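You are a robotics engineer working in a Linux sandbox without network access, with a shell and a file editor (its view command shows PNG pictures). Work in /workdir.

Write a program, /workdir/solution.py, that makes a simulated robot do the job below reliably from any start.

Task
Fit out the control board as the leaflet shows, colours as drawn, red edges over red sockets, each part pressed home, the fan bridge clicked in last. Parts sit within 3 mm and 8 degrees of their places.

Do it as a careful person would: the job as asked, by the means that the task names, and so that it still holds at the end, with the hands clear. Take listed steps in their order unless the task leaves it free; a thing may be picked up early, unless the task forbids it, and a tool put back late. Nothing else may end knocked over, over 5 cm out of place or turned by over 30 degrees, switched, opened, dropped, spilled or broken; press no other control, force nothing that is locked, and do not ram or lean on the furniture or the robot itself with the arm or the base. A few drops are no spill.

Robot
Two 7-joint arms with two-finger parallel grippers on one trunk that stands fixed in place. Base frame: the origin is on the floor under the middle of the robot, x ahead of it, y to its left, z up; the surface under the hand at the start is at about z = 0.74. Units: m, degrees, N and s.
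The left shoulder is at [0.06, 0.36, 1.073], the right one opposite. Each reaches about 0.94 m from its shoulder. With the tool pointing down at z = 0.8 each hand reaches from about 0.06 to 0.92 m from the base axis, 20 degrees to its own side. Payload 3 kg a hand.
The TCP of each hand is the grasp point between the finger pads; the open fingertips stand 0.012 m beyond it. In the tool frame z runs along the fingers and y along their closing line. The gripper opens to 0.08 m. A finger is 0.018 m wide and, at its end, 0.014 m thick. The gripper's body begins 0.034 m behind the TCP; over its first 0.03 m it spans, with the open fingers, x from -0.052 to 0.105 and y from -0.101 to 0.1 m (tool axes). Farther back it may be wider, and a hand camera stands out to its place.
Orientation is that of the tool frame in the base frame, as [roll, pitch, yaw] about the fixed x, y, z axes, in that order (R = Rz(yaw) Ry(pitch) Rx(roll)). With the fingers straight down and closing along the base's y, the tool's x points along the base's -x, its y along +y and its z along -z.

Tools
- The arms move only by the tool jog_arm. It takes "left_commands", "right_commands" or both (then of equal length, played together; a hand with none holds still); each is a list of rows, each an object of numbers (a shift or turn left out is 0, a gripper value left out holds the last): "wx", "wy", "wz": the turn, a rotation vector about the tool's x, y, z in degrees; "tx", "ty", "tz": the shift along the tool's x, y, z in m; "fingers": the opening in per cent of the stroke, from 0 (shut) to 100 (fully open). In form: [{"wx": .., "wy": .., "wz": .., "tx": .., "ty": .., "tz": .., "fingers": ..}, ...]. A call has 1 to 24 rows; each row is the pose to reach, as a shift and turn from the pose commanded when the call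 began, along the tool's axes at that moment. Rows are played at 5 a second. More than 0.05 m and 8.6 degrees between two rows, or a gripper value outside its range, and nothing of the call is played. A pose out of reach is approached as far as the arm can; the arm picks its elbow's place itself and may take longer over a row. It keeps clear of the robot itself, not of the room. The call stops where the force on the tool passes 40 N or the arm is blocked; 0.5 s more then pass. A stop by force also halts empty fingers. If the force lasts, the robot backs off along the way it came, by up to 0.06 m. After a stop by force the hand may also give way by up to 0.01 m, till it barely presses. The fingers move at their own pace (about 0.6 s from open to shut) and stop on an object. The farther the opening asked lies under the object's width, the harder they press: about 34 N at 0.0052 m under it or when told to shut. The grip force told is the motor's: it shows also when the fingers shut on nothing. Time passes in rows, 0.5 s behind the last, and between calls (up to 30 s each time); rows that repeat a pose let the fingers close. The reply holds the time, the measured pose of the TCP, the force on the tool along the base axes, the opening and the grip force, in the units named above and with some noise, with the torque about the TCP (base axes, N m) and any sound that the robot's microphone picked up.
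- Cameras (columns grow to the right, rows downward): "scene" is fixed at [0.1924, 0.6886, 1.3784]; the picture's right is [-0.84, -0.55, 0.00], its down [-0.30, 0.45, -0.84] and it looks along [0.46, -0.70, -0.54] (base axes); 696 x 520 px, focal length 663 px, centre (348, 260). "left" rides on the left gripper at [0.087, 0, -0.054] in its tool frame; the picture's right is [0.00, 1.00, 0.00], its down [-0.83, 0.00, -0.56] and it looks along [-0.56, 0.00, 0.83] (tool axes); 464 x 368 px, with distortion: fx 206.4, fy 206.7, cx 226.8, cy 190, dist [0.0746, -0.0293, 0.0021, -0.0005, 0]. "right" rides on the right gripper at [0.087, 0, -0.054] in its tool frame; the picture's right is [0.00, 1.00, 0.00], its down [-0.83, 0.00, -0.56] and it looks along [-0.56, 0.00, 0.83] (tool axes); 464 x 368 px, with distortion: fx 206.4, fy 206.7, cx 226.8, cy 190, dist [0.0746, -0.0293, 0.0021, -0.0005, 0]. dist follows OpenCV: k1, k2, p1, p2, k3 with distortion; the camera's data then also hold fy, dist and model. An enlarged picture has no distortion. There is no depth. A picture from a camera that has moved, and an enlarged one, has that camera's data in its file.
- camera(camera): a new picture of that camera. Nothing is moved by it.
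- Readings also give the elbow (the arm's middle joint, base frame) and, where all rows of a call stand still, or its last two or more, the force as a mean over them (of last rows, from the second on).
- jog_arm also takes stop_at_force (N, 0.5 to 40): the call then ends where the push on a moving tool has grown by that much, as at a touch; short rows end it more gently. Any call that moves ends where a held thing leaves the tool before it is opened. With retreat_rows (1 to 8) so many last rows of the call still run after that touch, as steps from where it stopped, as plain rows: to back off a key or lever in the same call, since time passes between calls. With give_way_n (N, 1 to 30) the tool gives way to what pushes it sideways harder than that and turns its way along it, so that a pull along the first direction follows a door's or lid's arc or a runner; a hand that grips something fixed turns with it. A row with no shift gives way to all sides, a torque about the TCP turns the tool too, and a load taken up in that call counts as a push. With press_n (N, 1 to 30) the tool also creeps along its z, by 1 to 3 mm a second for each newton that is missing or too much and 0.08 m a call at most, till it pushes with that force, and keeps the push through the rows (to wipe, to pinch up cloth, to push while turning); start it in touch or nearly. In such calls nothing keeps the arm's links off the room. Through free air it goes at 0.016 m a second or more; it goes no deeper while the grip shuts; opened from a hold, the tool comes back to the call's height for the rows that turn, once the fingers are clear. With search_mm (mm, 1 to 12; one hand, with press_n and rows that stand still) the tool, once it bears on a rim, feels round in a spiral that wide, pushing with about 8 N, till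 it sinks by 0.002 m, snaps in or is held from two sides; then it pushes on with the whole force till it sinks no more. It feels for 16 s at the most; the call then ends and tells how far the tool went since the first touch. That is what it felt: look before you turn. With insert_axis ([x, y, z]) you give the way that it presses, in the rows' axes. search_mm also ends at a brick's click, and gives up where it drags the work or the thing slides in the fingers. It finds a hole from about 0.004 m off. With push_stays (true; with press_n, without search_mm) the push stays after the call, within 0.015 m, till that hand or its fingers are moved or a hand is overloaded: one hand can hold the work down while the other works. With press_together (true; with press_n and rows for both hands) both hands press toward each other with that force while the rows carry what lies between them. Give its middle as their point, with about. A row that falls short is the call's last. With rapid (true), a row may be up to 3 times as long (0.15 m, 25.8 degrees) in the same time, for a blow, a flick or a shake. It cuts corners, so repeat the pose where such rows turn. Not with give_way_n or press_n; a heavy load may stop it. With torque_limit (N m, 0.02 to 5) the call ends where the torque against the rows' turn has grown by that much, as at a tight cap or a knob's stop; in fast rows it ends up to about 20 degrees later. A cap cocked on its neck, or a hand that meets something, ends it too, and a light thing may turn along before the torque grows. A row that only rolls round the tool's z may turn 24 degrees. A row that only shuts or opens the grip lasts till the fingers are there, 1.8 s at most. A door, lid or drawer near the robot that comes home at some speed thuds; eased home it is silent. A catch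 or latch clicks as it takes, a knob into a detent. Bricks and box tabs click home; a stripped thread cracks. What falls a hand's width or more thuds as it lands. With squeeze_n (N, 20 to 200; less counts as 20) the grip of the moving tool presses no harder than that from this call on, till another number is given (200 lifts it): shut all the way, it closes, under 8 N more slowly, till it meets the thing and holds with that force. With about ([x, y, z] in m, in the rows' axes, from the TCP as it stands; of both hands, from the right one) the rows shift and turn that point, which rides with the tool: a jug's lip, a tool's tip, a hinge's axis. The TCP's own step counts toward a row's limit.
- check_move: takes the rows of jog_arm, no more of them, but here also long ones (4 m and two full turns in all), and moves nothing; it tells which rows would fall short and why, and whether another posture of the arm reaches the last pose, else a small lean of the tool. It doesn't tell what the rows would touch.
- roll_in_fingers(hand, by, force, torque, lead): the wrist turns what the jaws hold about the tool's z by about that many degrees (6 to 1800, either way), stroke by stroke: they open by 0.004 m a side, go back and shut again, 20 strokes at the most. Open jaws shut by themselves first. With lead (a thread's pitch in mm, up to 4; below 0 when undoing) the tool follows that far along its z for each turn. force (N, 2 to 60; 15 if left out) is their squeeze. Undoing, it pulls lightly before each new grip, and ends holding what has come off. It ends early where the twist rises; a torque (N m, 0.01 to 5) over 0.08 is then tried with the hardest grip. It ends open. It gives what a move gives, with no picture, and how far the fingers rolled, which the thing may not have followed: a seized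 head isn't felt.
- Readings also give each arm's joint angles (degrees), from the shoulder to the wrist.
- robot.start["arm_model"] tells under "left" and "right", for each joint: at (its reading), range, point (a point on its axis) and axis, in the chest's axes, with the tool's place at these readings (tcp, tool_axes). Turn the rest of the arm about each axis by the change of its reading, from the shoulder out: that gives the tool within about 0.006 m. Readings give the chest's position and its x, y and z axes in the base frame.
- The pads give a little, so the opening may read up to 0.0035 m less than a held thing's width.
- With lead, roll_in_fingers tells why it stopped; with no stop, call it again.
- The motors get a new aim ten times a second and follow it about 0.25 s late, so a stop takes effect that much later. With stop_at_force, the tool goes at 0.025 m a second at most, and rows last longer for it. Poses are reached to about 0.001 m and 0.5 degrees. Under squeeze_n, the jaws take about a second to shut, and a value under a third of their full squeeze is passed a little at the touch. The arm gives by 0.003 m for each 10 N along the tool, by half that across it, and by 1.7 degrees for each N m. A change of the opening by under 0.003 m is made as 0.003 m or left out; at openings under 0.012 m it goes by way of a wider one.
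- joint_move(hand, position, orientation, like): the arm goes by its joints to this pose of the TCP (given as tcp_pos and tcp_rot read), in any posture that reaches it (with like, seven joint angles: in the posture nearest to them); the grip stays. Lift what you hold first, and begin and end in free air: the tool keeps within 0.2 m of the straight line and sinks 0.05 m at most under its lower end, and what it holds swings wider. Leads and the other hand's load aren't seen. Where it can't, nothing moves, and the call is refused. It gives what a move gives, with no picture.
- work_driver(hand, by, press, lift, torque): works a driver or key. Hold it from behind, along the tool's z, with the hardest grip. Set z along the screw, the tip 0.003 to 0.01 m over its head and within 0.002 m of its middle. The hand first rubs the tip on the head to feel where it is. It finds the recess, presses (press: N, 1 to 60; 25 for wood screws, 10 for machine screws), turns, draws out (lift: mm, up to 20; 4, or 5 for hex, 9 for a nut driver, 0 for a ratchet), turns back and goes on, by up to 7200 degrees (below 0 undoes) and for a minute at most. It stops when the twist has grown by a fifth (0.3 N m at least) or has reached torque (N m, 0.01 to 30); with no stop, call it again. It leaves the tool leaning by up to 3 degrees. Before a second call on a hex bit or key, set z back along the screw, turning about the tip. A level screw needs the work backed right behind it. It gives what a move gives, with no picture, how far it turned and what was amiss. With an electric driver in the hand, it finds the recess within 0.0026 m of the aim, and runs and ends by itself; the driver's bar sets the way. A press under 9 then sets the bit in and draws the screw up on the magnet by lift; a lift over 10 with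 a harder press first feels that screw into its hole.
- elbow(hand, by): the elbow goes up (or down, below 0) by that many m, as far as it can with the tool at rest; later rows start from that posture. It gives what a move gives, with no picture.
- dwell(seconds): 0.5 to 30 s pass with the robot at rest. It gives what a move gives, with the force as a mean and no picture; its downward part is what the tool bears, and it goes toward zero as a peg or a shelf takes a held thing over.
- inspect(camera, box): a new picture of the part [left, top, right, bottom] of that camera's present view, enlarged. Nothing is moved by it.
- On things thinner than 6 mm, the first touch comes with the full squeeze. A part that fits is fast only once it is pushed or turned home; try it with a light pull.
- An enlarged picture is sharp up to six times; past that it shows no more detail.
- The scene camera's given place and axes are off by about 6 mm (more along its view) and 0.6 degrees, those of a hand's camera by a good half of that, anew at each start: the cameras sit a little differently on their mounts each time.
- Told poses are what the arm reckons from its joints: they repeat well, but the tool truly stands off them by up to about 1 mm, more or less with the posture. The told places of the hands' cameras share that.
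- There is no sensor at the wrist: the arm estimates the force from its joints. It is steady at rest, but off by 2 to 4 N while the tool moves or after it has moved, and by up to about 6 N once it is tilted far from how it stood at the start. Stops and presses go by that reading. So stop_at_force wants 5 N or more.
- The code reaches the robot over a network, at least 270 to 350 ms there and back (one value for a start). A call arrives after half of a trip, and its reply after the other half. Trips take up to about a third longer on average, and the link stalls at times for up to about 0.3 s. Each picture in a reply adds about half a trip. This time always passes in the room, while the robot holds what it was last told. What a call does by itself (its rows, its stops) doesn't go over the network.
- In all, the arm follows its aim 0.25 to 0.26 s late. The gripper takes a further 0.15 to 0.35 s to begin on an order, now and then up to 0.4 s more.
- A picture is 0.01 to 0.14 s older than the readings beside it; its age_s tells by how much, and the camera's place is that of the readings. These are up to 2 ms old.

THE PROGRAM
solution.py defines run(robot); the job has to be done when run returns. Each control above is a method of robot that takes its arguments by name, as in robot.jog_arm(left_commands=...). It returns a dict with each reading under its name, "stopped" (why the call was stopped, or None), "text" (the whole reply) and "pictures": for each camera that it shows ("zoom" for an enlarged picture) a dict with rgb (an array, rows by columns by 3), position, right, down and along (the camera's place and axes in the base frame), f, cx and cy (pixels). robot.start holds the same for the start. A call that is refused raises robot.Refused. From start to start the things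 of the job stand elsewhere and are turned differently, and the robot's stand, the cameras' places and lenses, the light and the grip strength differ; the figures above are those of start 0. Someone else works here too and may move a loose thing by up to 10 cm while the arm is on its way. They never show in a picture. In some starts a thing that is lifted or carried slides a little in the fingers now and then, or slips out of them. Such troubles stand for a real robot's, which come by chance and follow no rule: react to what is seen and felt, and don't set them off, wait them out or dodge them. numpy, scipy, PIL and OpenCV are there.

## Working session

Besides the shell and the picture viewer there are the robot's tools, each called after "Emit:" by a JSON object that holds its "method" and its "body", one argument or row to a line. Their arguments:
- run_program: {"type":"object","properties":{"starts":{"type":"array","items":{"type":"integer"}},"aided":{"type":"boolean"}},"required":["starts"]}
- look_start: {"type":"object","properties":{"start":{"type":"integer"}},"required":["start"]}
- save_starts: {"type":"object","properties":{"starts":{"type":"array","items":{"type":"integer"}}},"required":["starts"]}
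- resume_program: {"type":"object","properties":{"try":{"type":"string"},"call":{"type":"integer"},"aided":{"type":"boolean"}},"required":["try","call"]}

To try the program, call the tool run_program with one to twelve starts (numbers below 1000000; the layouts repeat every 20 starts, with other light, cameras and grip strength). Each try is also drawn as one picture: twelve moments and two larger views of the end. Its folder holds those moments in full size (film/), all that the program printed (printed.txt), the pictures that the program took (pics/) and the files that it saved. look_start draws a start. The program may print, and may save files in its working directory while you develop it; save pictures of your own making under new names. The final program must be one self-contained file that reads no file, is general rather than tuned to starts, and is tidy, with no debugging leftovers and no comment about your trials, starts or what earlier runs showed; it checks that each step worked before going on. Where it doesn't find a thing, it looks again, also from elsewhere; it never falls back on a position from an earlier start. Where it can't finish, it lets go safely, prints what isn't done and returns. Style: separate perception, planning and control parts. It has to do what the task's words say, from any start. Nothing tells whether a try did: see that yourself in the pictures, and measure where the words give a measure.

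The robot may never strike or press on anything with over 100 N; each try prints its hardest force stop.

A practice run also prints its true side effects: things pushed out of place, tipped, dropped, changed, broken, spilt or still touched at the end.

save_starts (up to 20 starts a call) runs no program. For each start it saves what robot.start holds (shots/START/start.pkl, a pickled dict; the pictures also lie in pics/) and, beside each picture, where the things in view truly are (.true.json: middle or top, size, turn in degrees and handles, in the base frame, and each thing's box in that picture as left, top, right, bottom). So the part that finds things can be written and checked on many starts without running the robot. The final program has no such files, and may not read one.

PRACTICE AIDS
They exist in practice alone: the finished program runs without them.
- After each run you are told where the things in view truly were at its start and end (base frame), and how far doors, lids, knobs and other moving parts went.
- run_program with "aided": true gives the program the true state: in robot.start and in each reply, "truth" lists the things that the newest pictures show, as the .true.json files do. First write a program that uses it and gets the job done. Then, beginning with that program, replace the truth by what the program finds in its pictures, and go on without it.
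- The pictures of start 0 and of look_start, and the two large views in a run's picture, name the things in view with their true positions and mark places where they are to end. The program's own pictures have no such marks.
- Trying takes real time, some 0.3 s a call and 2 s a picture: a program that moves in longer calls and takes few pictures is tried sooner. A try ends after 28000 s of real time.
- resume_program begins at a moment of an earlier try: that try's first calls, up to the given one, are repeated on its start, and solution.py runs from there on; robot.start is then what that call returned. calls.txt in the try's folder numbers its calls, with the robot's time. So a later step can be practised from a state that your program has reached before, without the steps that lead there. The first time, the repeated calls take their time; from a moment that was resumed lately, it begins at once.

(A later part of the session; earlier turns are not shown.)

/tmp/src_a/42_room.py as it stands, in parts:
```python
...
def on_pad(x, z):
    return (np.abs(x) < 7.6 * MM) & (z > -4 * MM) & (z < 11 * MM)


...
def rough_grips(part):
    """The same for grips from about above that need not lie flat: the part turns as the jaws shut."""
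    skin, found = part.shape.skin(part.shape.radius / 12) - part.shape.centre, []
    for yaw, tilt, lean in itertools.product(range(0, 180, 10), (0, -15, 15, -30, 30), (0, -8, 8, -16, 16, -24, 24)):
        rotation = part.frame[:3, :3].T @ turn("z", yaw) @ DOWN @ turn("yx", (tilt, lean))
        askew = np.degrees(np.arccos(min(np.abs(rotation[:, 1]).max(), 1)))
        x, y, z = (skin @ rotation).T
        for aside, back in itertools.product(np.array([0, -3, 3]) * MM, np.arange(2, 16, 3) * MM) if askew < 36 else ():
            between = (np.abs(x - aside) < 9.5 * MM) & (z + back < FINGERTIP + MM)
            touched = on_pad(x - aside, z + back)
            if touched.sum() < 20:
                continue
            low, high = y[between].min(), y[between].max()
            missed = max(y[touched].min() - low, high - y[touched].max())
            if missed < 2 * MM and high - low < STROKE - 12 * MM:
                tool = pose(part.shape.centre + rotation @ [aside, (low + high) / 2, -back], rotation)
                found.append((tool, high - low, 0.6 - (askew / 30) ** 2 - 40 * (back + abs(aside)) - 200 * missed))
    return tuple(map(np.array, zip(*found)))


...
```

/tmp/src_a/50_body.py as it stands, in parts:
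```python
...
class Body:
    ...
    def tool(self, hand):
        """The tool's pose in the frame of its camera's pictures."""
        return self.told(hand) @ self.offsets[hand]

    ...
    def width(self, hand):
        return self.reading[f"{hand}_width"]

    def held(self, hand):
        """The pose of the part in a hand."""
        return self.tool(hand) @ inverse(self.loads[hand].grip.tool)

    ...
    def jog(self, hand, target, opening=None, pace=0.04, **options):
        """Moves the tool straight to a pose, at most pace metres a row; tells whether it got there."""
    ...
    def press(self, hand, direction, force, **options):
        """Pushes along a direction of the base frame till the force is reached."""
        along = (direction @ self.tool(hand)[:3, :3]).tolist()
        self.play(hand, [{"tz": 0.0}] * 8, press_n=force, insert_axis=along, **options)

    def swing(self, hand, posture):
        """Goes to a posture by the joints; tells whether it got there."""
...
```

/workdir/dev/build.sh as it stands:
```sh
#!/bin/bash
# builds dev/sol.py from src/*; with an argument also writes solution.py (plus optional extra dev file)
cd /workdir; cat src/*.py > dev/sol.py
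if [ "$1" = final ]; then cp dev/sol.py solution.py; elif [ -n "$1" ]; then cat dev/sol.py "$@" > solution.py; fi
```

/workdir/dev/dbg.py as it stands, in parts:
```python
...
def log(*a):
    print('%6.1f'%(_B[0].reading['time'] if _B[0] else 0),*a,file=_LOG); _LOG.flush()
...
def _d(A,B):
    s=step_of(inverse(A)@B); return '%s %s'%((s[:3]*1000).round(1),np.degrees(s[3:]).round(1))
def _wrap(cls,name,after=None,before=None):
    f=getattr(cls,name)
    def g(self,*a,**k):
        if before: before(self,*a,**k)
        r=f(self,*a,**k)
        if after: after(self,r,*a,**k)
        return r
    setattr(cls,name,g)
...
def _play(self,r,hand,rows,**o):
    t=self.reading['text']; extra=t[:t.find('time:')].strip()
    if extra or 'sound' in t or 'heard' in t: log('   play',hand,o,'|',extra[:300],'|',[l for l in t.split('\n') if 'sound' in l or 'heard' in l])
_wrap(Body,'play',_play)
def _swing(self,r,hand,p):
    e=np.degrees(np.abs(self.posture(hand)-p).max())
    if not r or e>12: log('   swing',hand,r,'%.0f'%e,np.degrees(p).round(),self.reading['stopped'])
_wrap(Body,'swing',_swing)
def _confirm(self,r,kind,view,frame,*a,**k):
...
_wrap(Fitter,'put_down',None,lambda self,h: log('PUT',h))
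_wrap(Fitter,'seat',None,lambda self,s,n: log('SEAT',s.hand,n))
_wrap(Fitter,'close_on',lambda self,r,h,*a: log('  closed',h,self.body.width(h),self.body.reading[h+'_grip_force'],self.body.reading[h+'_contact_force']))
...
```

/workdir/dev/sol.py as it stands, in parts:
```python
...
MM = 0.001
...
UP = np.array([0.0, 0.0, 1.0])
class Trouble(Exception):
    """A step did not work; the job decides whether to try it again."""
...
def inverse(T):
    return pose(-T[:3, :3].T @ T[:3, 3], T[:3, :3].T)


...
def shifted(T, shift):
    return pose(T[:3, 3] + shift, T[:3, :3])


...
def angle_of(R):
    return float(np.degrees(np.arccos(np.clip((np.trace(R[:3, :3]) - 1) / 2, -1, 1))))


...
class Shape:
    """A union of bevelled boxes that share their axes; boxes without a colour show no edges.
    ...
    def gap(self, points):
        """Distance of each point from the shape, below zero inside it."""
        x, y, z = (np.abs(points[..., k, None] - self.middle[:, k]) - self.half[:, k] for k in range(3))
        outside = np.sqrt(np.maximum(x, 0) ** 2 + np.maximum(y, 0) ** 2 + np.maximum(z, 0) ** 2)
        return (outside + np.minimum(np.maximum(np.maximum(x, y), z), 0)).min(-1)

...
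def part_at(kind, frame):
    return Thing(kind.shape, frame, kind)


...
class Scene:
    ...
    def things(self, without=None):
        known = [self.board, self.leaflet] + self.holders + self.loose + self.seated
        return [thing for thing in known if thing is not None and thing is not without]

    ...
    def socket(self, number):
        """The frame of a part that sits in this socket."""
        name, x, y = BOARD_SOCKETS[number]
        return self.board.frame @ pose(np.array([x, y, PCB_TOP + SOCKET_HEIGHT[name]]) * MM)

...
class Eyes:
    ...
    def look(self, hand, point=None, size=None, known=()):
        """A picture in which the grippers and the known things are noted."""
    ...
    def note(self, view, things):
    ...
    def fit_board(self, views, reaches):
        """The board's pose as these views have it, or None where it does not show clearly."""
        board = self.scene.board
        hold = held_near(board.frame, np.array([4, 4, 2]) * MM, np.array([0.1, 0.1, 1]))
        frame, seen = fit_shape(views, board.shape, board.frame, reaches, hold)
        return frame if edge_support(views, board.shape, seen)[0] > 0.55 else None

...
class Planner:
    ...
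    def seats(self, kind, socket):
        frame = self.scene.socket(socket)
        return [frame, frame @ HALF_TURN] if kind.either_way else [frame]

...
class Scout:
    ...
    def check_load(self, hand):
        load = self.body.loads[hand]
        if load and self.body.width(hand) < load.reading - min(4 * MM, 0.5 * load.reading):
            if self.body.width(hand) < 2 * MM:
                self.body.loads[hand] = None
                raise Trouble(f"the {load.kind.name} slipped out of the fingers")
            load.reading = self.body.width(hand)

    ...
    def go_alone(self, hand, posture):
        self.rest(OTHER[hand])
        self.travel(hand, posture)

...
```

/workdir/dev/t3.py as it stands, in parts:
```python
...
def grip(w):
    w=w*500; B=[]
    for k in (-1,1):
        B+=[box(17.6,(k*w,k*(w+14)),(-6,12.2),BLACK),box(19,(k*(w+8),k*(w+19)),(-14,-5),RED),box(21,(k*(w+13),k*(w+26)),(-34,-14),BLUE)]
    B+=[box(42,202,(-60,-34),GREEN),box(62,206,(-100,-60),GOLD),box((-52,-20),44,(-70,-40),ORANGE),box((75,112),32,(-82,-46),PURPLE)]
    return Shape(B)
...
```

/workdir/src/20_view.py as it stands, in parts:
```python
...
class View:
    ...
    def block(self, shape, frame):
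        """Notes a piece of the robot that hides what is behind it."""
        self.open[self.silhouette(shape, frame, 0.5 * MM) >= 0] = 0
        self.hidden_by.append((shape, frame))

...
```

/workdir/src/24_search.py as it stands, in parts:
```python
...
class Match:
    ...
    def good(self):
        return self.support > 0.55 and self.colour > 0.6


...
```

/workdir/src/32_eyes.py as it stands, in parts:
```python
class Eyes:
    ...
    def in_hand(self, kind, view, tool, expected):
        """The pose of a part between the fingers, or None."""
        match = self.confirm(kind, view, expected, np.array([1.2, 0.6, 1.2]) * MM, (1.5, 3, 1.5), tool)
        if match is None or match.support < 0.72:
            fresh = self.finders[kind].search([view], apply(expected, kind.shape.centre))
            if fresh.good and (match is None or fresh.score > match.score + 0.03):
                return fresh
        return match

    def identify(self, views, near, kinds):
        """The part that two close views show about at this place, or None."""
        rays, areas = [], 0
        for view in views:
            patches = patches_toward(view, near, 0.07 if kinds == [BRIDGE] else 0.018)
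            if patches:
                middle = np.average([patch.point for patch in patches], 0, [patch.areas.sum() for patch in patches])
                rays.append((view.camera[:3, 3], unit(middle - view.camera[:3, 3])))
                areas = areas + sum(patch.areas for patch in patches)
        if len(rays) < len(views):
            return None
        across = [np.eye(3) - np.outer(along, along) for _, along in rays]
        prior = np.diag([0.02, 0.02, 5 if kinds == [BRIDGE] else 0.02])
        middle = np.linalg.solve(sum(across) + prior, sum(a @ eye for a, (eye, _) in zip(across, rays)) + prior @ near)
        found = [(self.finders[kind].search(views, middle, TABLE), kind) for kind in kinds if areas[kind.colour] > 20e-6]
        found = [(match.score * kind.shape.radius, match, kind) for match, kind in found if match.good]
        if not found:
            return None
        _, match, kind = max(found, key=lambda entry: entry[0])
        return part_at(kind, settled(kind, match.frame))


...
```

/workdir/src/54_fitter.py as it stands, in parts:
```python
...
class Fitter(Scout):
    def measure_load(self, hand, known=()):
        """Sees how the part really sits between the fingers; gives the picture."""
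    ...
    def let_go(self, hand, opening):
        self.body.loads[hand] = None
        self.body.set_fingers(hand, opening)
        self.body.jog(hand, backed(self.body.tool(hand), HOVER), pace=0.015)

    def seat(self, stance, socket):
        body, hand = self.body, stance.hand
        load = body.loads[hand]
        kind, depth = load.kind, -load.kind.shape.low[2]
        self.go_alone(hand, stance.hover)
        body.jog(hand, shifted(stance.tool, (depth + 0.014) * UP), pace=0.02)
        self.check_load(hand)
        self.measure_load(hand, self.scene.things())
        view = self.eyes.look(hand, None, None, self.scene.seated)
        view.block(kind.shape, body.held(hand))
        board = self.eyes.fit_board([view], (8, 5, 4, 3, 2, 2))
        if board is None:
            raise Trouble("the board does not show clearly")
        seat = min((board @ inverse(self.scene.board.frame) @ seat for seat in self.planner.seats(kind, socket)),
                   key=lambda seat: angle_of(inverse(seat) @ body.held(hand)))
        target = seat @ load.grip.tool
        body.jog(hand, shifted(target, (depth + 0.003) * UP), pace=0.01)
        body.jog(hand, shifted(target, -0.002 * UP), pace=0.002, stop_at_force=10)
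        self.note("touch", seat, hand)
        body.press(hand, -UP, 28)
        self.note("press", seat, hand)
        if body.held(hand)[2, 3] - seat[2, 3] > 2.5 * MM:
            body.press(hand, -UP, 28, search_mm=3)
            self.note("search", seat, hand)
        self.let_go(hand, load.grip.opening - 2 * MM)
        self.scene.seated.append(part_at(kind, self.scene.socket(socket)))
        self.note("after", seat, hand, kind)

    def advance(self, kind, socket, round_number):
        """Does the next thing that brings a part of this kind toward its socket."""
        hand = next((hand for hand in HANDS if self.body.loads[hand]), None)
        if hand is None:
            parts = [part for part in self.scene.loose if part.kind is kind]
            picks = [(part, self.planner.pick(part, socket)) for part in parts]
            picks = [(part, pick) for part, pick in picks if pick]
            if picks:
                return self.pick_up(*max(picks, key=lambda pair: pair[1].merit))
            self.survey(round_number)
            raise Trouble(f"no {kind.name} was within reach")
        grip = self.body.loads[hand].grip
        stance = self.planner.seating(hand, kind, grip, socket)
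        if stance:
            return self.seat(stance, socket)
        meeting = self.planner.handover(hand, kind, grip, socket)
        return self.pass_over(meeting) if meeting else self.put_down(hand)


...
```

View /workdir/start0/pics/000_scene.png

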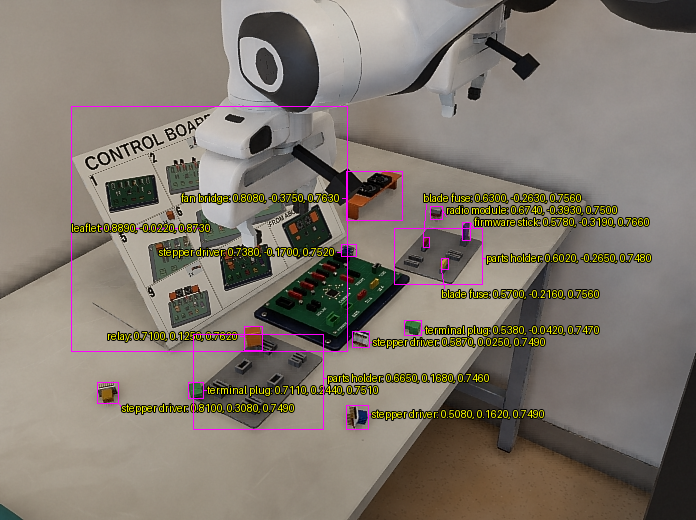

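```bash
cd /workdir; ls runs dev; cat dev/t16.py dev/t17.py dev/dv.py dev/t12.py dev/x3.py; du -sh runs data; df -h /workdir | tail -1
```

```text
dev:
a1.py
a14.py
a2.py
board_fit.pkl
build.sh
calib0.pkl
calib1.pkl
dbg.py
dv.py
e1.py
e2.py
e3.py
e4.py
e5.py
e6.py
ident.pkl
m_board.py
m_board2.py
m_pad.py
m_parts.py
metro.py
o12.txt
parts.pkl
sol.py
t1.py
t10.py
t11.py
t12.py
t13.py
t14.py
t15.py
t16.py
t17.py
t2.py
t3.py
t4.py
t5.py
t6.py
t7.py
t8.py
t9.py
tile.py
x1.py
x2.py
x3.py
xbase.py

runs:
002_start0
003_start0
004_start0
005_start1
006_start0
006_start10
006_start2
006_start3
006_start4
006_start5
006_start6
006_start7
006_start8
006_start9
007_start4
008_start11
008_start12
008_start13
008_start14
008_start15
008_start16
008_start17
008_start18
008_start19
009_start0
010_start0
010_start4
010_start7
011_start0
011_start4
012_start0
012_start4
013_start4
014_start4
from dv import *
K={k.name:k for k in STEPS}
e=Eyes(None,Scene()); ims=[];nm=[]
for f in sys.argv[1:]:
    V,name,frame,a,k=pickle.load(open(f,'rb')); V=unpv(V); kind=K[name]
    ms=[]; F=e.finders[kind]; old=F.refine
    def rf(*a,**k):
        m=old(*a,**k); ms.append(m); return m
    F.refine=rf; t=time.time(); r=e.confirm(kind,V[0],frame,*a,**k); F.refine=old
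    m=r or max(ms,key=lambda m:m.score); s=step_of(inverse(frame)@m.frame)
    print(f[-28:],'OK  ' if r else 'FAIL','s%.2f c%.2f'%(m.support,m.colour),s[:3]*1000,np.degrees(s[3:]),'%.2fs'%(time.time()-t))
    ims.append(overlay(V[0],[(kind.shape,m.seen[0])],1.0)); nm.append(f[-21:-9])
tile(ims[:20],4,'a',names=nm)
from dv import *
K={k.name:k for k in STEPS}
e=Eyes(None,Scene()); ims=[]
for f in sys.argv[1:]:
    V,name,frame,a,k=pickle.load(open(f,'rb')); V=unpv(V); kind=K[name]; F=e.finders[kind]; v=V[0]
    tool=a[2]
    m0=F.refine(V,frame,np.geomspace(20,2,7),held_near(frame,np.asarray(a[0]),np.asarray(a[1]),tool))
    m=F.search(V,apply(frame,kind.shape.centre))
    for q in (m0,m):
        s=step_of(inverse(frame)@q.frame); print('s%.2f c%.2f score %.3f'%(q.support,q.colour,q.score),s[:3]*1000,np.degrees(s[3:]))
        im=cv2.resize(img(v),None,fx=1.5,fy=1.5); M=match_edges(v,kind.shape,q.seen[0],3); er=M.errors(v,q.seen[0]); px=v.pixels(M.points,q.seen[0])
        for p,w,x in zip(px,M.weights,er): cv2.circle(im,tuple(int(c) for c in (p+.5)*1.5),2,(0,255,0) if abs(x)<1.5 and w>0.08 else (0,255,255) if abs(x)<1.5 else (0,0,255),-1)
        ims.append(im)
tile(ims,2,'a')
import pickle,glob,sys,time
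from sol import *
np.set_printoptions(precision=2,suppress=True,linewidth=200)
def load(f,corr=None,bal=(1,1,1)):
    r=pickle.load(open(f,'rb')); p=list(r['pictures'].values())[0]
    v=View(p,corr,bal); v.rep=r; v.name=f.split('/')[-1][:-4]
    if 'tool' in r: v.tool=pose(*r['tool'])
    return v
def img(v): return np.clip(v.rgb[:,:,::-1]*255,0,255).astype(np.uint8).copy()
def rect(v,T,xr,yr,z,s=5,grid=10):
    xs=np.arange(xr[0],xr[1],1/s); ys=np.arange(yr[1],yr[0],-1/s)
    P=np.stack(list(np.meshgrid(xs,ys))+[np.full((len(ys),len(xs)),z)],-1)*MM
    im=cv2.remap(img(v),v.pixels(P,T).astype(np.float32),None,cv2.INTER_CUBIC)
    o=im.copy()
    for x in np.arange(np.ceil(xr[0]/grid)*grid,xr[1],grid):
        u=int((x-xr[0])*s); cv2.line(o,(u,0),(u,len(ys)),(255,255,0),1); cv2.putText(im,'%d'%x,(u,10),0,0.35,(0,255,255),1)
    for y in np.arange(np.ceil(yr[0]/grid)*grid,yr[1],grid):
        u=int((yr[1]-y)*s); cv2.line(o,(0,u),(len(xs),u),(255,255,0),1); cv2.putText(im,'%d'%y,(0,u),0,0.35,(0,255,255),1)
    return cv2.addWeighted(im,0.75,o,0.25,0)
def overlay(v,items,s=1.5,im=None,col=(255,255,0)):
    im=cv2.resize(img(v),None,fx=s,fy=s,interpolation=cv2.INTER_CUBIC) if im is None else im
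    for sh,T in items:
        for p in outline(v,sh.fine,T,3/s,0,True)[1]:
            q=(p+0.5)*s-0.5; im[int(round(q[1])),int(round(q[0]))]=col
    return im
def tile(ims,cols,out,rot=True,names=None):
    h=max(i.shape[0] for i in ims); w=max(i.shape[1] for i in ims)
    W=np.zeros((h*((len(ims)+cols-1)//cols),w*cols,3),np.uint8)
    for k,i in enumerate(ims):
        i=(i[::-1,::-1] if rot else i).copy()
        if names: cv2.putText(i,str(names[k]),(3,12),0,0.42,(0,0,0),3); cv2.putText(i,str(names[k]),(3,12),0,0.42,(0,255,255),1)
        W[k//cols*h:k//cols*h+i.shape[0],k%cols*w:k%cols*w+i.shape[1]]=i
    cv2.imwrite('/workdir/v/'+out+'.png',W)
def unpv(L):
    out=[]
    for d in L:
        T=d['told']; v=View(dict(rgb=d['rgb'],f=d['f'],cx=d['centre'][0]+.5,cy=d['centre'][1]+.5,position=T[:3,3],down=T[:3,1],along=T[:3,2]),inverse(T)@d['camera'],[255/200]*3)
        v.open=d['open'].astype(np.float32); v.expected=np.unpackbits(d['expected'])[:v.expected.size].reshape(v.expected.shape).astype(np.float32); v.hidden_by=[(Shape(b),F) for b,F in d['hidden']]; out.append(v)
    return out
import json
def loadpng(f,corr=None,bal=(1,1,1)):
    p=json.load(open(f[:-4]+'.json')); p['rgb']=cv2.imread(f)[:,:,::-1].copy()
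    return View(p,corr,bal)
from dv import *
from multiprocessing import Pool
cal0=pickle.load(open('calib0.pkl','rb')); P=pickle.load(open('parts.pkl','rb')); KN={k.name:k for k in STEPS}
def yaw(T): return np.degrees(np.arctan2(T[1,0],T[0,0]))
def world(s):
    st=pickle.load(open(f'../shots/{s}/start.pkl','rb')); chest=pose(st['chest position'],np.transpose(st['chest axes']))
    arms={h:Arm(st['arm_model'][h],chest) for h in HANDS}
    T=list(pickle.load(open(f'../data/{s}/truth.pkl','rb')).values()); tr=[t for t in T if t['name']=='leaflet'][0]
    B=cal0[s,'right'][1]; sc=Scene(Thing(board_shape((RED,GOLD)),pose([*B[:2,3],TABLE],turn('z',yaw(B)))),Thing(LEAFLET,pose([*tr['centre'][:2],0.74],turn('z',tr['yaw']))@pose([0,-0.0975,0])@LEAFLET_LEAN))
    for h in HANDS:
        t=[t for t in T if t['name']=='parts holder' and (t['size'][2]<0.015)==(h=='left')][0]
        sc.holders.append(Thing(holder_shape(h),pose([*t['centre'][:2],TABLE],turn('z',t['yaw']))))
    for r in P:
        if r[0]==s:
            k=KN[r[2]]; F=r[8]; low=apply(F,k.shape.corners)[:,2].min()-TABLE
            if low<0.003: F=shifted(F,[0,0,-low])
            sc.loose.append(part_at(k,F))
    return arms,sc
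SOCK=[0,1,3,2,4,5,6,7,9,8,10,11]
def desc(p,part):
    g=p.grip; return f'{p.stance.hand[0]} w{g.width*1000:.0f} lean{lean_of(p.stance.tool):.0f} own{lean_of(g.tool):.0f} m{g.merit:.2f} st{p.stance.strain:.1f}'
def one(s):
    arms,sc=world(s); pl=Planner(arms,sc); out=[]
    for k,n in zip(STEPS,SOCK):
        part=[p for p in sc.loose if p.kind is k][0]; t0=time.time(); o=f'{s:2d} {k.name[:12]:12s} tilt{angle_between(part.frame[:3,2],UP):4.0f} '
        p=pl.direct_pick(part,n)
        if p: o+='DIRECT '+desc(p,part)
        else:
            p=pl.passing_pick(part,n)
            if p:
                sc.loose.remove(part); m=pl.handover(p.stance.hand,k,p.grip,n); sc.loose.append(part)
                o+='PASS '+desc(p,part)+f' | top w{m.top.width*1000:.0f} ax{np.abs(m.top.tool[:3,1]).argmax()} tip{(m.top.tool[2,3]-FINGERTIP)*1000:.1f} m{m.top.merit:.2f} z{m.giver.tool[2,3]:.2f} st{m.giver.strain:.1f},{m.taker.strain:.1f}'
            else:
                o+='NONE at %s'%(apply(inverse(sc.board.frame),part.middle).round(3).tolist()); p=pl.any_pick(part)
                if p:
                    o+=' ANY '+desc(p,part)+' close %s'%p.grip.tool[:3,1]; sc.loose.remove(part); st=pl.putting_down(p.stance.hand,k,p.grip); sc.loose.append(part)
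                    if st:
                        part.frame=st.tool@inverse(p.grip.tool); q=pl.pick(part,n); o+=' -> %s tilt %.0f then %.2f'%(apply(inverse(sc.board.frame),part.middle),angle_between(part.frame[:3,2],UP),q.merit if q else -9)
        out.append(o+' t%.1f'%(time.time()-t0)); sc.loose.remove(part); sc.seated.append(part_at(k,sc.socket(n)))
    return out
if __name__=='__main__':
    for oo in Pool(2).map(one,eval(sys.argv[1])): print('\n'.join(oo))
def _run(robot):
    self,sockets=restore(robot,'012_start4/st_0218.5.pkl')
    body=self.body; hand='left'; load=body.loads[hand]; kind=load.kind; socket=0; depth=-kind.shape.low[2]
    stance=self.planner.seating(hand,kind,load.grip,socket)
    self.go_alone(hand, stance.hover)
    body.jog(hand, shifted(stance.tool, 0.02 * UP), pace=0.02)
    self.measure_load(hand, self.scene.things())
    for size in (None,0.16,0.1):
        view = self.eyes.look(hand, None if size is None else self.scene.socket(socket)[:3,3], size, self.scene.seated)
        view.block(kind.shape, body.held(hand))
        board = self.eyes.fit_board([view], (16,10,8, 5, 4, 3, 2, 2))
    seat = board @ inverse(self.scene.board.frame) @ self.scene.socket(socket)
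    def st(w): log(w,_d(seat,body.held(hand)),body.reading[hand+'_contact_force'],body.reading[hand+'_ft_torque'])
    def go(x,y,z,**k): body.jog(hand,seat@pose(np.array([x,y,z])*MM)@load.grip.tool,**k)
    def pic():
        v=self.eyes.look(hand,seat[:3,3],0.035); _ov([v],[(kind.shape,body.held(hand),(255,0,255)),(self.scene.board.shape,board,(255,255,0))],'probe')
    for dx,dy in [(x,0) for x in (-3,-2.2,-1.4,-0.7,0,0.7,1.4,2.2)]+[(0,y) for y in (-4,-3,-2,-1,1,2,3,4)]:
        go(dx,dy,12); st('   al')
        body.jog(hand,shifted(body.tool(hand),-8*MM*UP),pace=0.002); st('probe %.1f %.1f'%(dx,dy))
        if (dx,dy) in ((-2.2,0),(0,0),(1.4,0),(0,3),(0,-3)): pic()
        body.jog(hand,shifted(body.tool(hand),8*MM*UP),pace=0.005)
    for dx,dy in ((0,0),(1.2,0),(-1.2,0),(0,1.5),(0,-1.5),(1,1.5)):
        go(0,0,16); self.measure_load(hand, self.scene.things())
        go(dx,dy,10); st('start')
        body.press(hand,-UP,25,search_mm=3); st('search %.1f %.1f'%(dx,dy)); log(body.reading['text'].split('\n')[0][:50],[l for l in body.reading['text'].split('\n') if not l.startswith(('left','right','chest','time'))])
        for i in range(5):
            body.jog(hand,shifted(body.tool(hand),3*MM*UP),pace=0.002); st('   pull')
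            if body.held(hand)[2,3]-seat[2,3]>9*MM: break
1.5G	runs
4.0K	data
/dev/vda        252G  2.9G   79G   4% /
```

```bash
cd /workdir; grep -n -i "search\|heard\|snap" runs/014_start4/log.txt | cut -c1-420 | head -24; tail -5 runs/014_start4/calls.txt | cut -c1-300; cat runs/012_start0/log.txt | cut -c1-200 | head -70
```

```text
39: 308.3    play left {'press_n': 25, 'insert_axis': [0.0002392055710867619, 0.012707016419840785, 0.9999192339929955], 'search_mm': 3} |  | ['heard: snap']
40: 308.3 search 0.0 0.0 [ 0.3  0.3 -0.3] [ 1.5 -0.2  1. ] [0.4, 0.1, 0.4] [-0.03, 0.04, -0.21]
41: 308.3 time: 308.3 ['the left tool went since the first touch: [-0.0007, 0.0001, -0.0051]', 'heard: snap', 'stopped in row 8 (left hand): it sank and bears again, or is held from two sides; the commanded pose is now the measured one']
44: 312.0    play left {} |  | ['heard: pop']
49: 328.2    play left {'press_n': 25, 'insert_axis': [-0.009892481335291853, 0.003043139289333528, 0.9999464376210715], 'search_mm': 3} |  | ['heard: snap']
50: 328.2 search 1.2 0.0 [ 0.1  0.5 -0.7] [ 0.4 -1.2  0.5] [1.6, -1.2, 0.3] [0.06, 0.13, -0.1]
51: 328.2 time: 328.2 ['the left tool went since the first touch: [-0.0001, 0.0006, -0.0053]', 'heard: snap', 'stopped in row 8 (left hand): it sank and bears again, or is held from two sides; the commanded pose is now the measured one']
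54: 331.8    play left {} |  | ['heard: pop']
59: 345.5    play left {'press_n': 25, 'insert_axis': [-0.0005679339910036141, 0.0011005037461713468, 0.9999992331683198], 'search_mm': 3} |  | ['heard: snap']
60: 345.5 search -1.2 0.0 [-0.4  0.  -0.1] [0.9 1.3 0.5] [1.9, -0.8, -0.9] [-0.1, 0.24, 0.03]
61: 345.5 time: 345.5 ['the left tool went since the first touch: [-0.0004, -0.0004, -0.0053]', 'heard: snap', 'stopped in row 8 (left hand): it sank and bears again, or is held from two sides; the commanded pose is now the measured one']
64: 349.1    play left {} |  | ['heard: pop']
69: 366.8    play left {'press_n': 25, 'insert_axis': [0.005807215242472498, 0.0033564315192259847, 0.9999775050536396], 'search_mm': 3} |  | ['heard: snap']
70: 366.8 search 0.0 1.5 [-0.1  0.1 -0. ] [ 1.4  1.4 -0.6] [0.1, 1.4, -0.4] [-0.33, 0.07, 0.03]
71: 366.8 time: 366.8 ['the left tool went since the first touch: [-0.0019, -0.0005, -0.0055]', 'heard: snap', 'stopped in row 8 (left hand): it sank and bears again, or is held from two sides; the commanded pose is now the measured one']
74: 370.5    play left {} |  | ['heard: pop']
78: 382.1    play left {'press_n': 25, 'insert_axis': [-0.00404320005070808, 0.015638627779552793, 0.9998695344140034], 'search_mm': 3} |  | ['heard: snap']
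79: 382.1 search 0.0 -1.5 [-0.2  0.4 -0.1] [-0.1  0.5  0.6] [0.5, -1.8, 0.0] [0.04, 0.06, -0.07]
80: 382.1 time: 382.1 ['the left tool went since the first touch: [0.0014, -0.0002, -0.0047]', 'heard: snap', 'stopped in row 8 (left hand): it sank and bears again, or is held from two sides; the commanded pose is now the measured one']
82: 384.6    play left {} |  | ['heard: pop']
88: 396.1    play left {'press_n': 25, 'insert_axis': [-0.0023556824484153396, 0.009142335737833655, 0.999955433233005], 'search_mm': 3} |  | ['heard: snap']
89: 396.1 search 1.0 1.5 [ 0.1  0.5 -0.2] [ 0.6 -0.2 -0.1] [1.8, 0.5, -0.1] [-0.06, 0.17, -0.12]
90: 396.1 time: 396.1 ['the left tool went since the first touch: [-0.0015, 0.0001, -0.0053]', 'heard: snap', 'stopped in row 8 (left hand): it sank and bears again, or is held from two sides; the commanded pose is now the measured one']
92: 398.7    play left {} |  | ['heard: pop']
223 396.1 s jog_arm
224 397.4 s jog_arm
225 398.7 s jog_arm
226 399.9 s jog_arm
227 401.2 s jog_arm
  31.2 calib left [ 0.8 -2.2  1.9] [ 0.2 -0.5  0.3]
  51.8 calib right [2.4 2.1 0.4] [-0.3 -0.2  0.2]
  55.4   board o001_board [-2.2  9.7  0.4] [-0.   0.  -1.2] s0.78
  55.4 sockets [0, 1, 3, 2, 4, 5, 6, 7, 9, 8, 10, 11] [684.62 -50.91 740.  ]
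  55.4 SURVEY 0
  90.2   identify o002_id fan bridge [ 808. -376.  763.] tilt 0
  97.7   identify o003_id None None None
 104.6   identify o004_id firmware stick [ 578. -320.  766.] tilt 0
 111.8   identify o005_id red fuse [ 630. -265.  756.] tilt 1
 119.2   identify o006_id yellow fuse [ 570. -217.  756.] tilt 1
 126.9   identify o007_id None None None
 134.8   identify o008_id radio module [ 673. -394.  750.] tilt 0
 146.9   identify o009_id relay [710. 124. 763.] tilt 0
 154.1   identify o010_id terminal plug [538. -43. 747.] tilt 90
 162.1   identify o011_id terminal plug [711. 243. 752.] tilt 90
 168.7   identify o012_id blue stepper driver [588.  24. 749.] tilt 106
 176.7   identify o013_id blue stepper driver [507. 159. 754.] tilt 18
 185.1   identify o014_id gold stepper driver [811. 307. 749.] tilt 106
 185.1 surveyed; missing ['blue stepper driver'] holders 2 leaflet [-37. 110.   0.]
 185.1 PICK blue stepper driver left w12.8 lean18 own0 m1.14 at [-0.   0.  18.6] close [0. 1. 0.]
 193.1   confirm blue stepper driver FAIL o015_conf s0.10 c0.29 [0. 0. 0.] [ 0. -0.  0.]
 194.8 PRINT trouble: the blue stepper driver is no longer where it was
 194.8 PICK blue stepper driver right w24.5 lean8 own98 m-1.05 at [10.9  0.2  4.8] close [-0.14 -0.08 -0.99]
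 204.1   confirm blue stepper driver OK o016_conf s0.89 c0.89 [-0.7  1.1  0.6] [0.  0.  0.4]
 213.6   closed right 0.0207 34.1 [-1.5, -0.7, 2.8]
 216.4   confirm blue stepper driver FAIL o017_conf s0.22 c0.63 [0. 0. 0.] [ 0. -0.  0.]
 216.4 PUT right
 234.5 SURVEY 1
 267.7   identify o018_id blue stepper driver [ 736. -171.  752.] tilt 59
 286.6   identify o019_id blue stepper driver [509. 161. 749.] tilt 106
 296.9 surveyed; missing ['blue stepper driver'] holders 2 leaflet [-38. 110.   0.]
 296.9 PRINT trouble: no blue stepper driver was within reach
 296.9 PICK blue stepper driver left w23.0 lean1 own105 m0.16 at [5.3 0.  3.8] close [ 0. -1.  0.]
 305.8   confirm blue stepper driver OK o020_conf s0.95 c0.85 [-0.6  0.7  0.4] [-0.1 -0.3  0. ]
 310.9   closed left 0.0224 33.9 [-0.2, -0.4, 0.4]
 313.8   confirm blue stepper driver OK o021_conf s0.85 c0.77 [0.9 0.  1.4] [-0.   0.4  0.2]
 313.8 PASS left top w12.8 tip6.4 close[1. 0. 0.] m1.00 z0.88
 323.9   confirm blue stepper driver OK o022_conf s0.60 c0.81 [-1.9  1.7 -0.6] [-0.4 -0.3  0.1]
 328.8 PRINT trouble: the right hand got no hold of the blue stepper driver
 328.8 PASS left top w12.8 tip6.4 close[1. 0. 0.] m1.00 z0.88
 339.9   confirm blue stepper driver OK o023_conf s0.61 c0.81 [-2.1  1.4 -0.7] [-0.5 -0.4  0.2]
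 344.7 PRINT trouble: the right hand got no hold of the blue stepper driver
 344.7 PASS left top w12.8 tip6.4 close[1. 0. 0.] m1.00 z0.88
 355.4   confirm blue stepper driver OK o024_conf s0.66 c0.80 [-1.3  1.5 -1.5] [-0.3 -0.4  0.3]
 360.2 PRINT trouble: the right hand got no hold of the blue stepper driver
 367.7 END real 196
```

```bash
cd /workdir; python - <<'E'
import re
def sub(f,a,b,n=1):
    s=open(f).read(); assert a in s,(f,a); open(f,'w').write(s.replace(a,b,n))
sub('src/24_search.py','return self.support > 0.55 and self.colour > 0.6','return self.support > 0.42 and self.colour > 0.62')
sub('src/32_eyes.py','for match, kind in found if match.good]','for match, kind in found\n                 if match.good and match.support > 0.5]')
sub('src/32_eyes.py','if fresh.good and (match is None','if fresh.good and fresh.support > 0.55 and (match is None')
sub('src/42_room.py','''    skin, found = part.shape.skin(part.shape.radius / 12) - part.shape.centre, []
''','''    solid = Shape(part.shape.boxes[part.shape.half.min(1) > 0.5 * MM])
    skin, found = part.shape.skin(part.shape.radius / 12), []
    firm, skin = solid.gap(skin) < 0.1 * MM, skin - part.shape.centre
''')
sub('src/42_room.py','touched = on_pad(x - aside, z + back)','touched = on_pad(x - aside, z + back) & firm')
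sub('src/42_room.py','''    """The same for grips from about above that need not lie flat: the part turns as the jaws shut."""''','''    """The same for grips from about above that need not lie flat; none of them bears on a pin or a blade."""''')
E
dev/build.sh; cd dev; time python t12.py "range(20)" > o12.txt; grep -c DIRECT o12.txt; grep -c PASS o12.txt; grep NONE o12.txt
```

```text
103
119
 0 blue stepper tilt 106 NONE at [-0.073, -0.098, 0.009] ANY l w13 lean1 own105 m-0.18 st0.3 close [ 0. -1.  0.] -> [-0.15 -0.15  0.01] tilt 103 then 0.05 t1.7
 0 blue stepper tilt  59 NONE at [0.119, 0.055, 0.012] ANY r w23 lean22 own50 m-1.42 st0.3 close [-0.12 -0.93 -0.34] -> [-0.09 -0.15  0.01] tilt 87 then -0.02 t1.5
 1 blue stepper tilt 105 NONE at [-0.225, -0.062, 0.009] t0.9
 1 blue stepper tilt 107 NONE at [-0.154, 0.104, 0.01] ANY l w24 lean17 own96 m-0.81 st0.4 close [ 0.25 -0.9   0.34] -> [0.2  0.02 0.01] tilt 103 then 0.03 t2.1
 1 terminal plu tilt  90 NONE at [-0.208, 0.081, 0.007] ANY l w16 lean15 own75 m0.83 st0.3 close [1. 0. 0.] -> [0.2  0.02 0.01] tilt 90 then -0.05 t2.5
 2 blue stepper tilt 106 NONE at [-0.19, 0.102, 0.009] ANY l w13 lean31 own75 m0.19 st0.6 close [ 0. -1.  0.] -> [-0.13 -0.15  0.01] tilt 103 then 0.12 t2.8
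 2 blue stepper tilt 107 NONE at [0.326, -0.066, 0.013] ANY r w23 lean2 own105 m0.40 st0.2 close [0. 1. 0.] -> [ 0.09 -0.15  0.01] tilt 103 then 0.07 t3.5
 3 gold stepper tilt  63 NONE at [0.025, 0.085, 0.012] ANY r w23 lean12 own75 m0.29 st0.4 close [0. 1. 0.] -> [ 0.17 -0.15  0.01] tilt 103 then 0.06 t2.0
 6 blue stepper tilt 106 NONE at [-0.026, 0.096, 0.009] ANY r w23 lean0 own106 m-1.44 st0.2 close [-0.14  0.87 -0.47] -> [-0.36 -0.15  0.01] tilt 103 then -0.01 t1.5
 9 blue stepper tilt 106 NONE at [0.162, -0.001, 0.009] ANY r w13 lean2 own105 m0.49 st0.2 close [ 0. -1.  0.] -> [ 0.01 -0.15  0.01] tilt 103 then 0.11 t3.5
11 blue stepper tilt 106 NONE at [-0.207, -0.047, 0.009] ANY l w13 lean1 own105 m0.00 st0.2 close [0. 1. 0.] -> [-0.28 -0.13  0.01] tilt 103 then 0.13 t2.1
11 relay        tilt  90 NONE at [-0.047, 0.099, 0.008] t2.5
15 relay        tilt  90 NONE at [-0.098, 0.129, 0.008] ANY l w22 lean15 own75 m0.89 st0.3 close [-1.  0.  0.] -> [-0.15 -0.15  0.01] tilt 90 then 0.75 t6.0
15 terminal plu tilt  90 NONE at [-0.024, 0.13, 0.007] ANY r w23 lean0 own90 m0.16 st0.5 close [-0.04  0.    1.  ] -> [-0.15 -0.15  0.01] tilt 90 then -0.07 t2.7
17 blue stepper tilt 106 NONE at [-0.086, -0.099, 0.009] ANY l w13 lean1 own105 m-0.14 st0.3 close [ 0. -1.  0.] -> [-0.15 -0.15  0.01] tilt 103 then 0.05 t1.4
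17 terminal plu tilt  90 NONE at [0.084, 0.111, 0.007] ANY r w23 lean0 own90 m0.15 st0.3 close [-0.04  0.   -1.  ] -> [ 0.01 -0.15  0.01] tilt 90 then -0.06 t2.5
18 blue stepper tilt 107 NONE at [0.198, 0.019, 0.01] ANY r w13 lean2 own105 m0.49 st0.2 close [ 0. -1.  0.] -> [-0.05 -0.15  0.01] tilt 103 then 0.12 t3.2
18 gold stepper tilt  70 NONE at [-0.125, -0.053, 0.01] ANY l w23 lean10 own60 m0.04 st0.3 close [ 0. -1.  0.] -> [-0.05 -0.15  0.01] tilt 103 then 0.04 t1.6
real	2m23.235s
user	4m31.621s
sys	0m4.551s
```

```bash
cd /workdir; python - <<'E'
def sub(f,a,b,n=1):
    s=open(f).read(); assert a in s,(f,a); open(f,'w').write(s.replace(a,b,n))
s=open('src/54_fitter.py').read()
i=s.index('    def seat(self'); j=s.index('    def advance(')
s=s[:i]+'''    def seat(self, stance, socket, force):
        """Sets the held part into its socket and presses it home."""
        body, hand = self.body, stance.hand
        load = body.loads[hand]
        kind, depth = load.kind, -load.kind.shape.low[2]
        self.go_alone(hand, stance.hover)
        body.jog(hand, shifted(stance.tool, (depth + 0.014) * UP), pace=0.02)
        self.check_load(hand)
        self.measure_load(hand, self.scene.things())
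        view = self.eyes.look(hand, None, None, self.scene.seated)
        view.block(kind.shape, body.held(hand))
        board = self.eyes.fit_board([view], (16, 10, 8, 5, 4, 3, 2, 2))
        if board is None:
            raise Trouble("the board does not show clearly")
        seat = min((board @ inverse(self.scene.board.frame) @ seat for seat in self.planner.seats(kind, socket)),
                   key=lambda seat: angle_of(inverse(seat) @ body.held(hand)))
        above = shifted(seat @ load.grip.tool, (depth + 0.004) * UP)
        body.jog(hand, above, pace=0.01)
        self.note("above", seat, hand)
        clicked = body.press(hand, -UP, force, search_mm=3)
        self.note("search", seat, hand)
        if not clicked and body.held(hand)[2, 3] - seat[2, 3] > 1.5 * MM:
            body.jog(hand, shifted(above, 0.02 * UP), pace=0.005)
            raise Trouble(f"the {kind.name} did not go into its socket")
        self.let_go(hand, load.grip.opening - 2 * MM)
        self.scene.seated.append(part_at(kind, self.scene.socket(socket)))
        self.note("after", seat, hand, kind)

'''+s[j:]
s=s.replace('return self.seat(stance, socket)','return self.seat(stance, socket, 25 if round_number == 0 else 30)')
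open('src/54_fitter.py','w').write(s)
sub('src/50_body.py','''        """Pushes along a direction of the base frame till the force is reached."""''','''        """Pushes along a direction of the base frame till the force is reached; tells whether something clicked home."""''')
sub('src/50_body.py','''insert_axis=along, **options)
''','''insert_axis=along, **options)
        return any(line.startswith("heard") and ("snap" in line or "click" in line) for line in self.reading["text"].splitlines())
''')
sub('dev/dbg.py',"lambda self,s,n: log('SEAT',s.hand,n)","lambda self,s,n,*a: log('SEAT',s.hand,n)")
sub('dev/dbg.py',"""    if extra or 'sound' in t or 'heard' in t: log('   play',hand,o,'|',extra[:300],'|',[l for l in t.split('\\n') if 'sound' in l or 'heard' in l])""",
"""    L=[l[:110] for l in t.split('\\n') if l and not l.startswith(('left_','right_','chest','time'))]
    if L: log('   play',hand,{k:v for k,v in o.items() if k!='insert_axis'},L,self.reading[hand+'_contact_force'])""")
sub('dev/dbg.py',"_wrap(Body,'play',_play)","""_wrap(Body,'play',_play)
def _jog(self,r,hand,target,*a,**k):
    if not r: log('   jog short',hand,_d(target,self.tool(hand)))
_wrap(Body,'jog',_jog)
_wrap(Body,'set_fingers',lambda self,r,hand,o: o==0 and log('   shut',hand,self.width(hand)))""")
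E
dev/build.sh dev/dbg.py
```

```text
(no output)
```

Emit:
{"method": "run_program", "body": {
  "starts": [0,4,5,8]
}}

```text
start 0: the program ran to its end; ended at 706 s after 365 calls; force stops 0; side effects: cb relay is still touched; picture: runs/015_start0/film.png
truly, at the start (base frame, m): stepper driver middle [0.81, 0.308, 0.749], turned 140.0 degrees; terminal plug middle [0.711, 0.244, 0.751], turned 55.0 degrees; relay middle [0.71, 0.125, 0.762], turned -131.0 degrees; stepper driver middle [0.508, 0.162, 0.749], turned -142.0 degrees; terminal plug middle [0.538, -0.042, 0.747], turned -77.0 degrees; stepper driver middle [0.587, 0.025, 0.749], turned -85.0 degrees; blade fuse middle [0.57, -0.216, 0.756], turned -86.0 degrees; stepper driver middle [0.738, -0.17, 0.752], turned -94.0 degrees; firmware stick middle [0.578, -0.319, 0.766], turned -86.0 degrees; radio module middle [0.674, -0.393, 0.75], turned -67.0 degrees; blade fuse middle [0.63, -0.263, 0.756], turned -86.0 degrees; fan bridge middle [0.808, -0.375, 0.763], turned -89.0 degrees; parts holder middle [0.665, 0.168, 0.746], turned -88.0 degrees; parts holder middle [0.602, -0.265, 0.748], turned -86.0 degrees; leaflet middle [0.889, -0.022, 0.873], turned -95.0 degrees
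truly, at the end (base frame, m): stepper driver middle [0.725, -0.066, 0.771], turned -90.0 degrees; terminal plug middle [0.676, 0.335, 0.748], turned -17.0 degrees; relay middle [0.359, 0.4, 1.01], turned -90.0 degrees; stepper driver middle [0.725, -0.002, 0.771], turned -90.0 degrees; terminal plug middle [0.538, -0.042, 0.747], turned -77.0 degrees; stepper driver middle [0.725, -0.034, 0.771], turned -90.0 degrees; blade fuse middle [0.57, -0.216, 0.756], turned -86.0 degrees; stepper driver middle [0.725, -0.098, 0.771], turned -90.0 degrees; firmware stick middle [0.578, -0.319, 0.766], turned -86.0 degrees; radio module middle [0.681, -0.09, 0.769], turned -90.0 degrees; blade fuse middle [0.63, -0.263, 0.756], turned -86.0 degrees; fan bridge middle [0.808, -0.375, 0.763], turned -89.0 degrees; parts holder middle [0.3, 0.398, 0.972], turned -45.0 degrees; parts holder middle [0.602, -0.265, 0.748], turned -86.0 degrees
trouble: no free way for the right hand
trouble: no free way for the right hand
trouble: no free way for the right hand
trouble: no free way for the right hand
trouble: no blue stepper driver was within reach
trouble: no blue stepper driver was within reach
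trouble: the board does not show clearly
trouble: the board does not show clearly
trouble: the board does not show clearly
trouble: the board does not show clearly
trouble: the board does not show clearly

start 4: the program ran to its end; ended at 776 s after 403 calls; force stops 0; side effects: cb fuse0 is still touched; picture: runs/015_start4/film.png
truly, at the start (base frame, m): stepper driver middle [0.369, 0.056, 0.749], turned -60.0 degrees; terminal plug middle [0.373, -0.151, 0.747], turned -54.0 degrees; relay middle [0.29, -0.156, 0.748], turned -21.0 degrees; stepper driver middle [0.317, 0.094, 0.749], turned 5.0 degrees; terminal plug middle [0.465, 0.081, 0.747], turned -140.0 degrees; stepper driver middle [0.344, 0.286, 0.749], turned 100.0 degrees; blade fuse middle [0.333, -0.25, 0.756], turned -80.0 degrees; stepper driver middle [0.274, -0.075, 0.749], turned -155.0 degrees; firmware stick middle [0.35, -0.352, 0.766], turned -80.0 degrees; radio module middle [0.376, -0.067, 0.75], turned 114.0 degrees; blade fuse middle [0.397, -0.291, 0.756], turned -80.0 degrees; fan bridge middle [0.496, -0.304, 0.763], turned -94.0 degrees; parts holder middle [0.465, 0.185, 0.746], turned -90.0 degrees; parts holder middle [0.369, -0.296, 0.748], turned -80.0 degrees; leaflet middle [0.714, -0.104, 0.873], turned -90.0 degrees
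truly, at the end (base frame, m): stepper driver middle [0.525, -0.067, 0.772], turned -90.0 degrees; terminal plug middle [0.432, 0.026, 0.77], turned -90.0 degrees; relay middle [0.483, 0.012, 0.775], turned -90.0 degrees; stepper driver middle [0.525, -0.002, 0.771], turned -91.0 degrees; terminal plug middle [0.433, -0.012, 0.77], turned -91.0 degrees; stepper driver middle [0.525, -0.034, 0.771], turned -89.0 degrees; blade fuse middle [0.436, -0.092, 0.77], turned -91.0 degrees; stepper driver middle [0.525, -0.098, 0.771], turned -89.0 degrees; firmware stick middle [0.35, -0.352, 0.766], turned -80.0 degrees; radio module middle [0.481, -0.09, 0.769], turned -90.0 degrees; blade fuse middle [0.36, -0.401, 1.018], turned -180.0 degrees; fan bridge middle [0.496, -0.304, 0.763], turned -94.0 degrees; parts holder middle [0.369, -0.296, 0.748], turned -80.0 degrees; parts holder middle [0.465, 0.185, 0.746], turned -90.0 degrees
trouble: the blue stepper driver is no longer where it was
trouble: no blue stepper driver was within reach
trouble: the red fuse does not show between the fingers
trouble: the red fuse does not show between the fingers
trouble: the red fuse does not show between the fingers
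trouble: the red fuse does not show between the fingers
trouble: the red fuse does not show between the fingers

start 5: the program ran to its end; ended at 693 s after 340 calls; force stops 0; side effects: cb terminal1 is still touched; picture: runs/015_start5/film.png
truly, at the start (base frame, m): stepper driver middle [0.442, 0.191, 0.749], turned 51.0 degrees; terminal plug middle [0.751, 0.215, 0.747], turned 9.0 degrees; relay middle [0.67, 0.294, 0.748], turned -7.0 degrees; stepper driver middle [0.509, 0.07, 0.751], turned 90.0 degrees; terminal plug middle [0.446, 0.135, 0.747], turned 81.0 degrees; stepper driver middle [0.449, 0.312, 0.749], turned 159.0 degrees; blade fuse middle [0.46, -0.192, 0.756], turned -115.0 degrees; stepper driver middle [0.387, 0.035, 0.749], turned 143.0 degrees; firmware stick middle [0.416, -0.286, 0.766], turned -115.0 degrees; radio module middle [0.681, -0.025, 0.75], turned -78.0 degrees; blade fuse middle [0.488, -0.263, 0.756], turned -115.0 degrees; fan bridge middle [0.683, -0.35, 0.763], turned 140.0 degrees; parts holder middle [0.565, 0.185, 0.746], turned -90.0 degrees; parts holder middle [0.463, -0.251, 0.748], turned -115.0 degrees; leaflet middle [0.83, -0.041, 0.873], turned -96.0 degrees; folded teal t-shirt middle [0.594, 0.638, 0.769], turned -89.0 degrees
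truly, at the end (base frame, m): stepper driver middle [0.625, -0.066, 0.771], turned -90.0 degrees; terminal plug middle [0.533, 0.026, 0.77], turned -90.0 degrees; relay middle [0.583, 0.012, 0.775], turned -90.0 degrees; stepper driver middle [0.625, -0.004, 0.773], turned -90.0 degrees; terminal plug middle [0.366, 0.4, 1.022], turned 90.0 degrees; stepper driver middle [0.625, -0.098, 0.771], turned -90.0 degrees; blade fuse middle [0.46, -0.192, 0.756], turned -115.0 degrees; stepper driver middle [0.625, -0.034, 0.771], turned -90.0 degrees; firmware stick middle [0.416, -0.286, 0.766], turned -115.0 degrees; radio module middle [0.581, -0.09, 0.769], turned -90.0 degrees; blade fuse middle [0.488, -0.263, 0.756], turned -115.0 degrees; fan bridge middle [0.683, -0.35, 0.763], turned 140.0 degrees; parts holder middle [0.463, -0.251, 0.748], turned -115.0 degrees; parts holder middle [0.565, 0.185, 0.746], turned -90.0 degrees
trouble: the terminal plug did not sit in the left hand as expected
trouble: the terminal plug did not sit in the left hand as expected
trouble: the terminal plug did not sit in the left hand as expected
trouble: the terminal plug did not sit in the left hand as expected
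trouble: the terminal plug did not sit in the left hand as expected

start 8: the program ran to its end; ended at 576 s after 295 calls; force stops 0; side effects: cb driver0 on the floor; picture: runs/015_start8/film.png
truly, at the start (base frame, m): stepper driver middle [0.385, 0.13, 0.749], turned 4.0 degrees; terminal plug middle [0.658, 0.158, 0.747], turned -19.0 degrees; relay middle [0.443, -0.015, 0.748], turned 160.0 degrees; stepper driver middle [0.473, 0.04, 0.749], turned 10.0 degrees; terminal plug middle [0.709, 0.257, 0.747], turned -177.0 degrees; stepper driver middle [0.462, 0.164, 0.749], turned 150.0 degrees; blade fuse middle [0.401, -0.211, 0.756], turned -75.0 degrees; stepper driver middle [0.567, -0.478, 0.749], turned 165.0 degrees; firmware stick middle [0.428, -0.312, 0.766], turned -75.0 degrees; radio module middle [0.436, -0.13, 0.75], turned 163.0 degrees; blade fuse middle [0.469, -0.247, 0.756], turned -75.0 degrees; fan bridge middle [0.692, -0.382, 0.763], turned 2.0 degrees; parts holder middle [0.565, 0.185, 0.746], turned -90.0 degrees; parts holder middle [0.441, -0.254, 0.748], turned -75.0 degrees; leaflet middle [0.805, -0.059, 0.873], turned -83.0 degrees
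truly, at the end (base frame, m): stepper driver middle [0.385, 0.13, 0.749], turned 4.0 degrees; terminal plug middle [0.658, 0.158, 0.747], turned -19.0 degrees; relay middle [0.443, -0.015, 0.748], turned 160.0 degrees; terminal plug middle [0.709, 0.257, 0.747], turned -177.0 degrees; stepper driver middle [0.625, -0.002, 0.771], turned -90.0 degrees; blade fuse middle [0.401, -0.211, 0.756], turned -75.0 degrees; stepper driver middle [0.625, -0.034, 0.771], turned -90.0 degrees; firmware stick middle [0.428, -0.312, 0.766], turned -75.0 degrees; radio module middle [0.436, -0.13, 0.75], turned 163.0 degrees; blade fuse middle [0.469, -0.247, 0.756], turned -75.0 degrees; fan bridge middle [0.692, -0.382, 0.763], turned 2.0 degrees; parts holder middle [0.441, -0.254, 0.748], turned -75.0 degrees; parts holder middle [0.565, 0.185, 0.746], turned -90.0 degrees; folded teal t-shirt middle [0.593, 0.638, 0.769], turned -89.0 degrees; folded teal t-shirt middle [0.6, 0.641, 0.749], turned -91.0 degrees
trouble: the blue stepper driver is no longer where it was
trouble: the blue stepper driver slipped out of the fingers
trouble: the blue stepper driver slipped out of the fingers
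trouble: no blue stepper driver was within reach
trouble: no blue stepper driver was within reach
trouble: no blue stepper driver was within reach
trouble: no blue stepper driver was within reach
trouble: no blue stepper driver was within reach
trouble: no blue stepper driver was within reach
```

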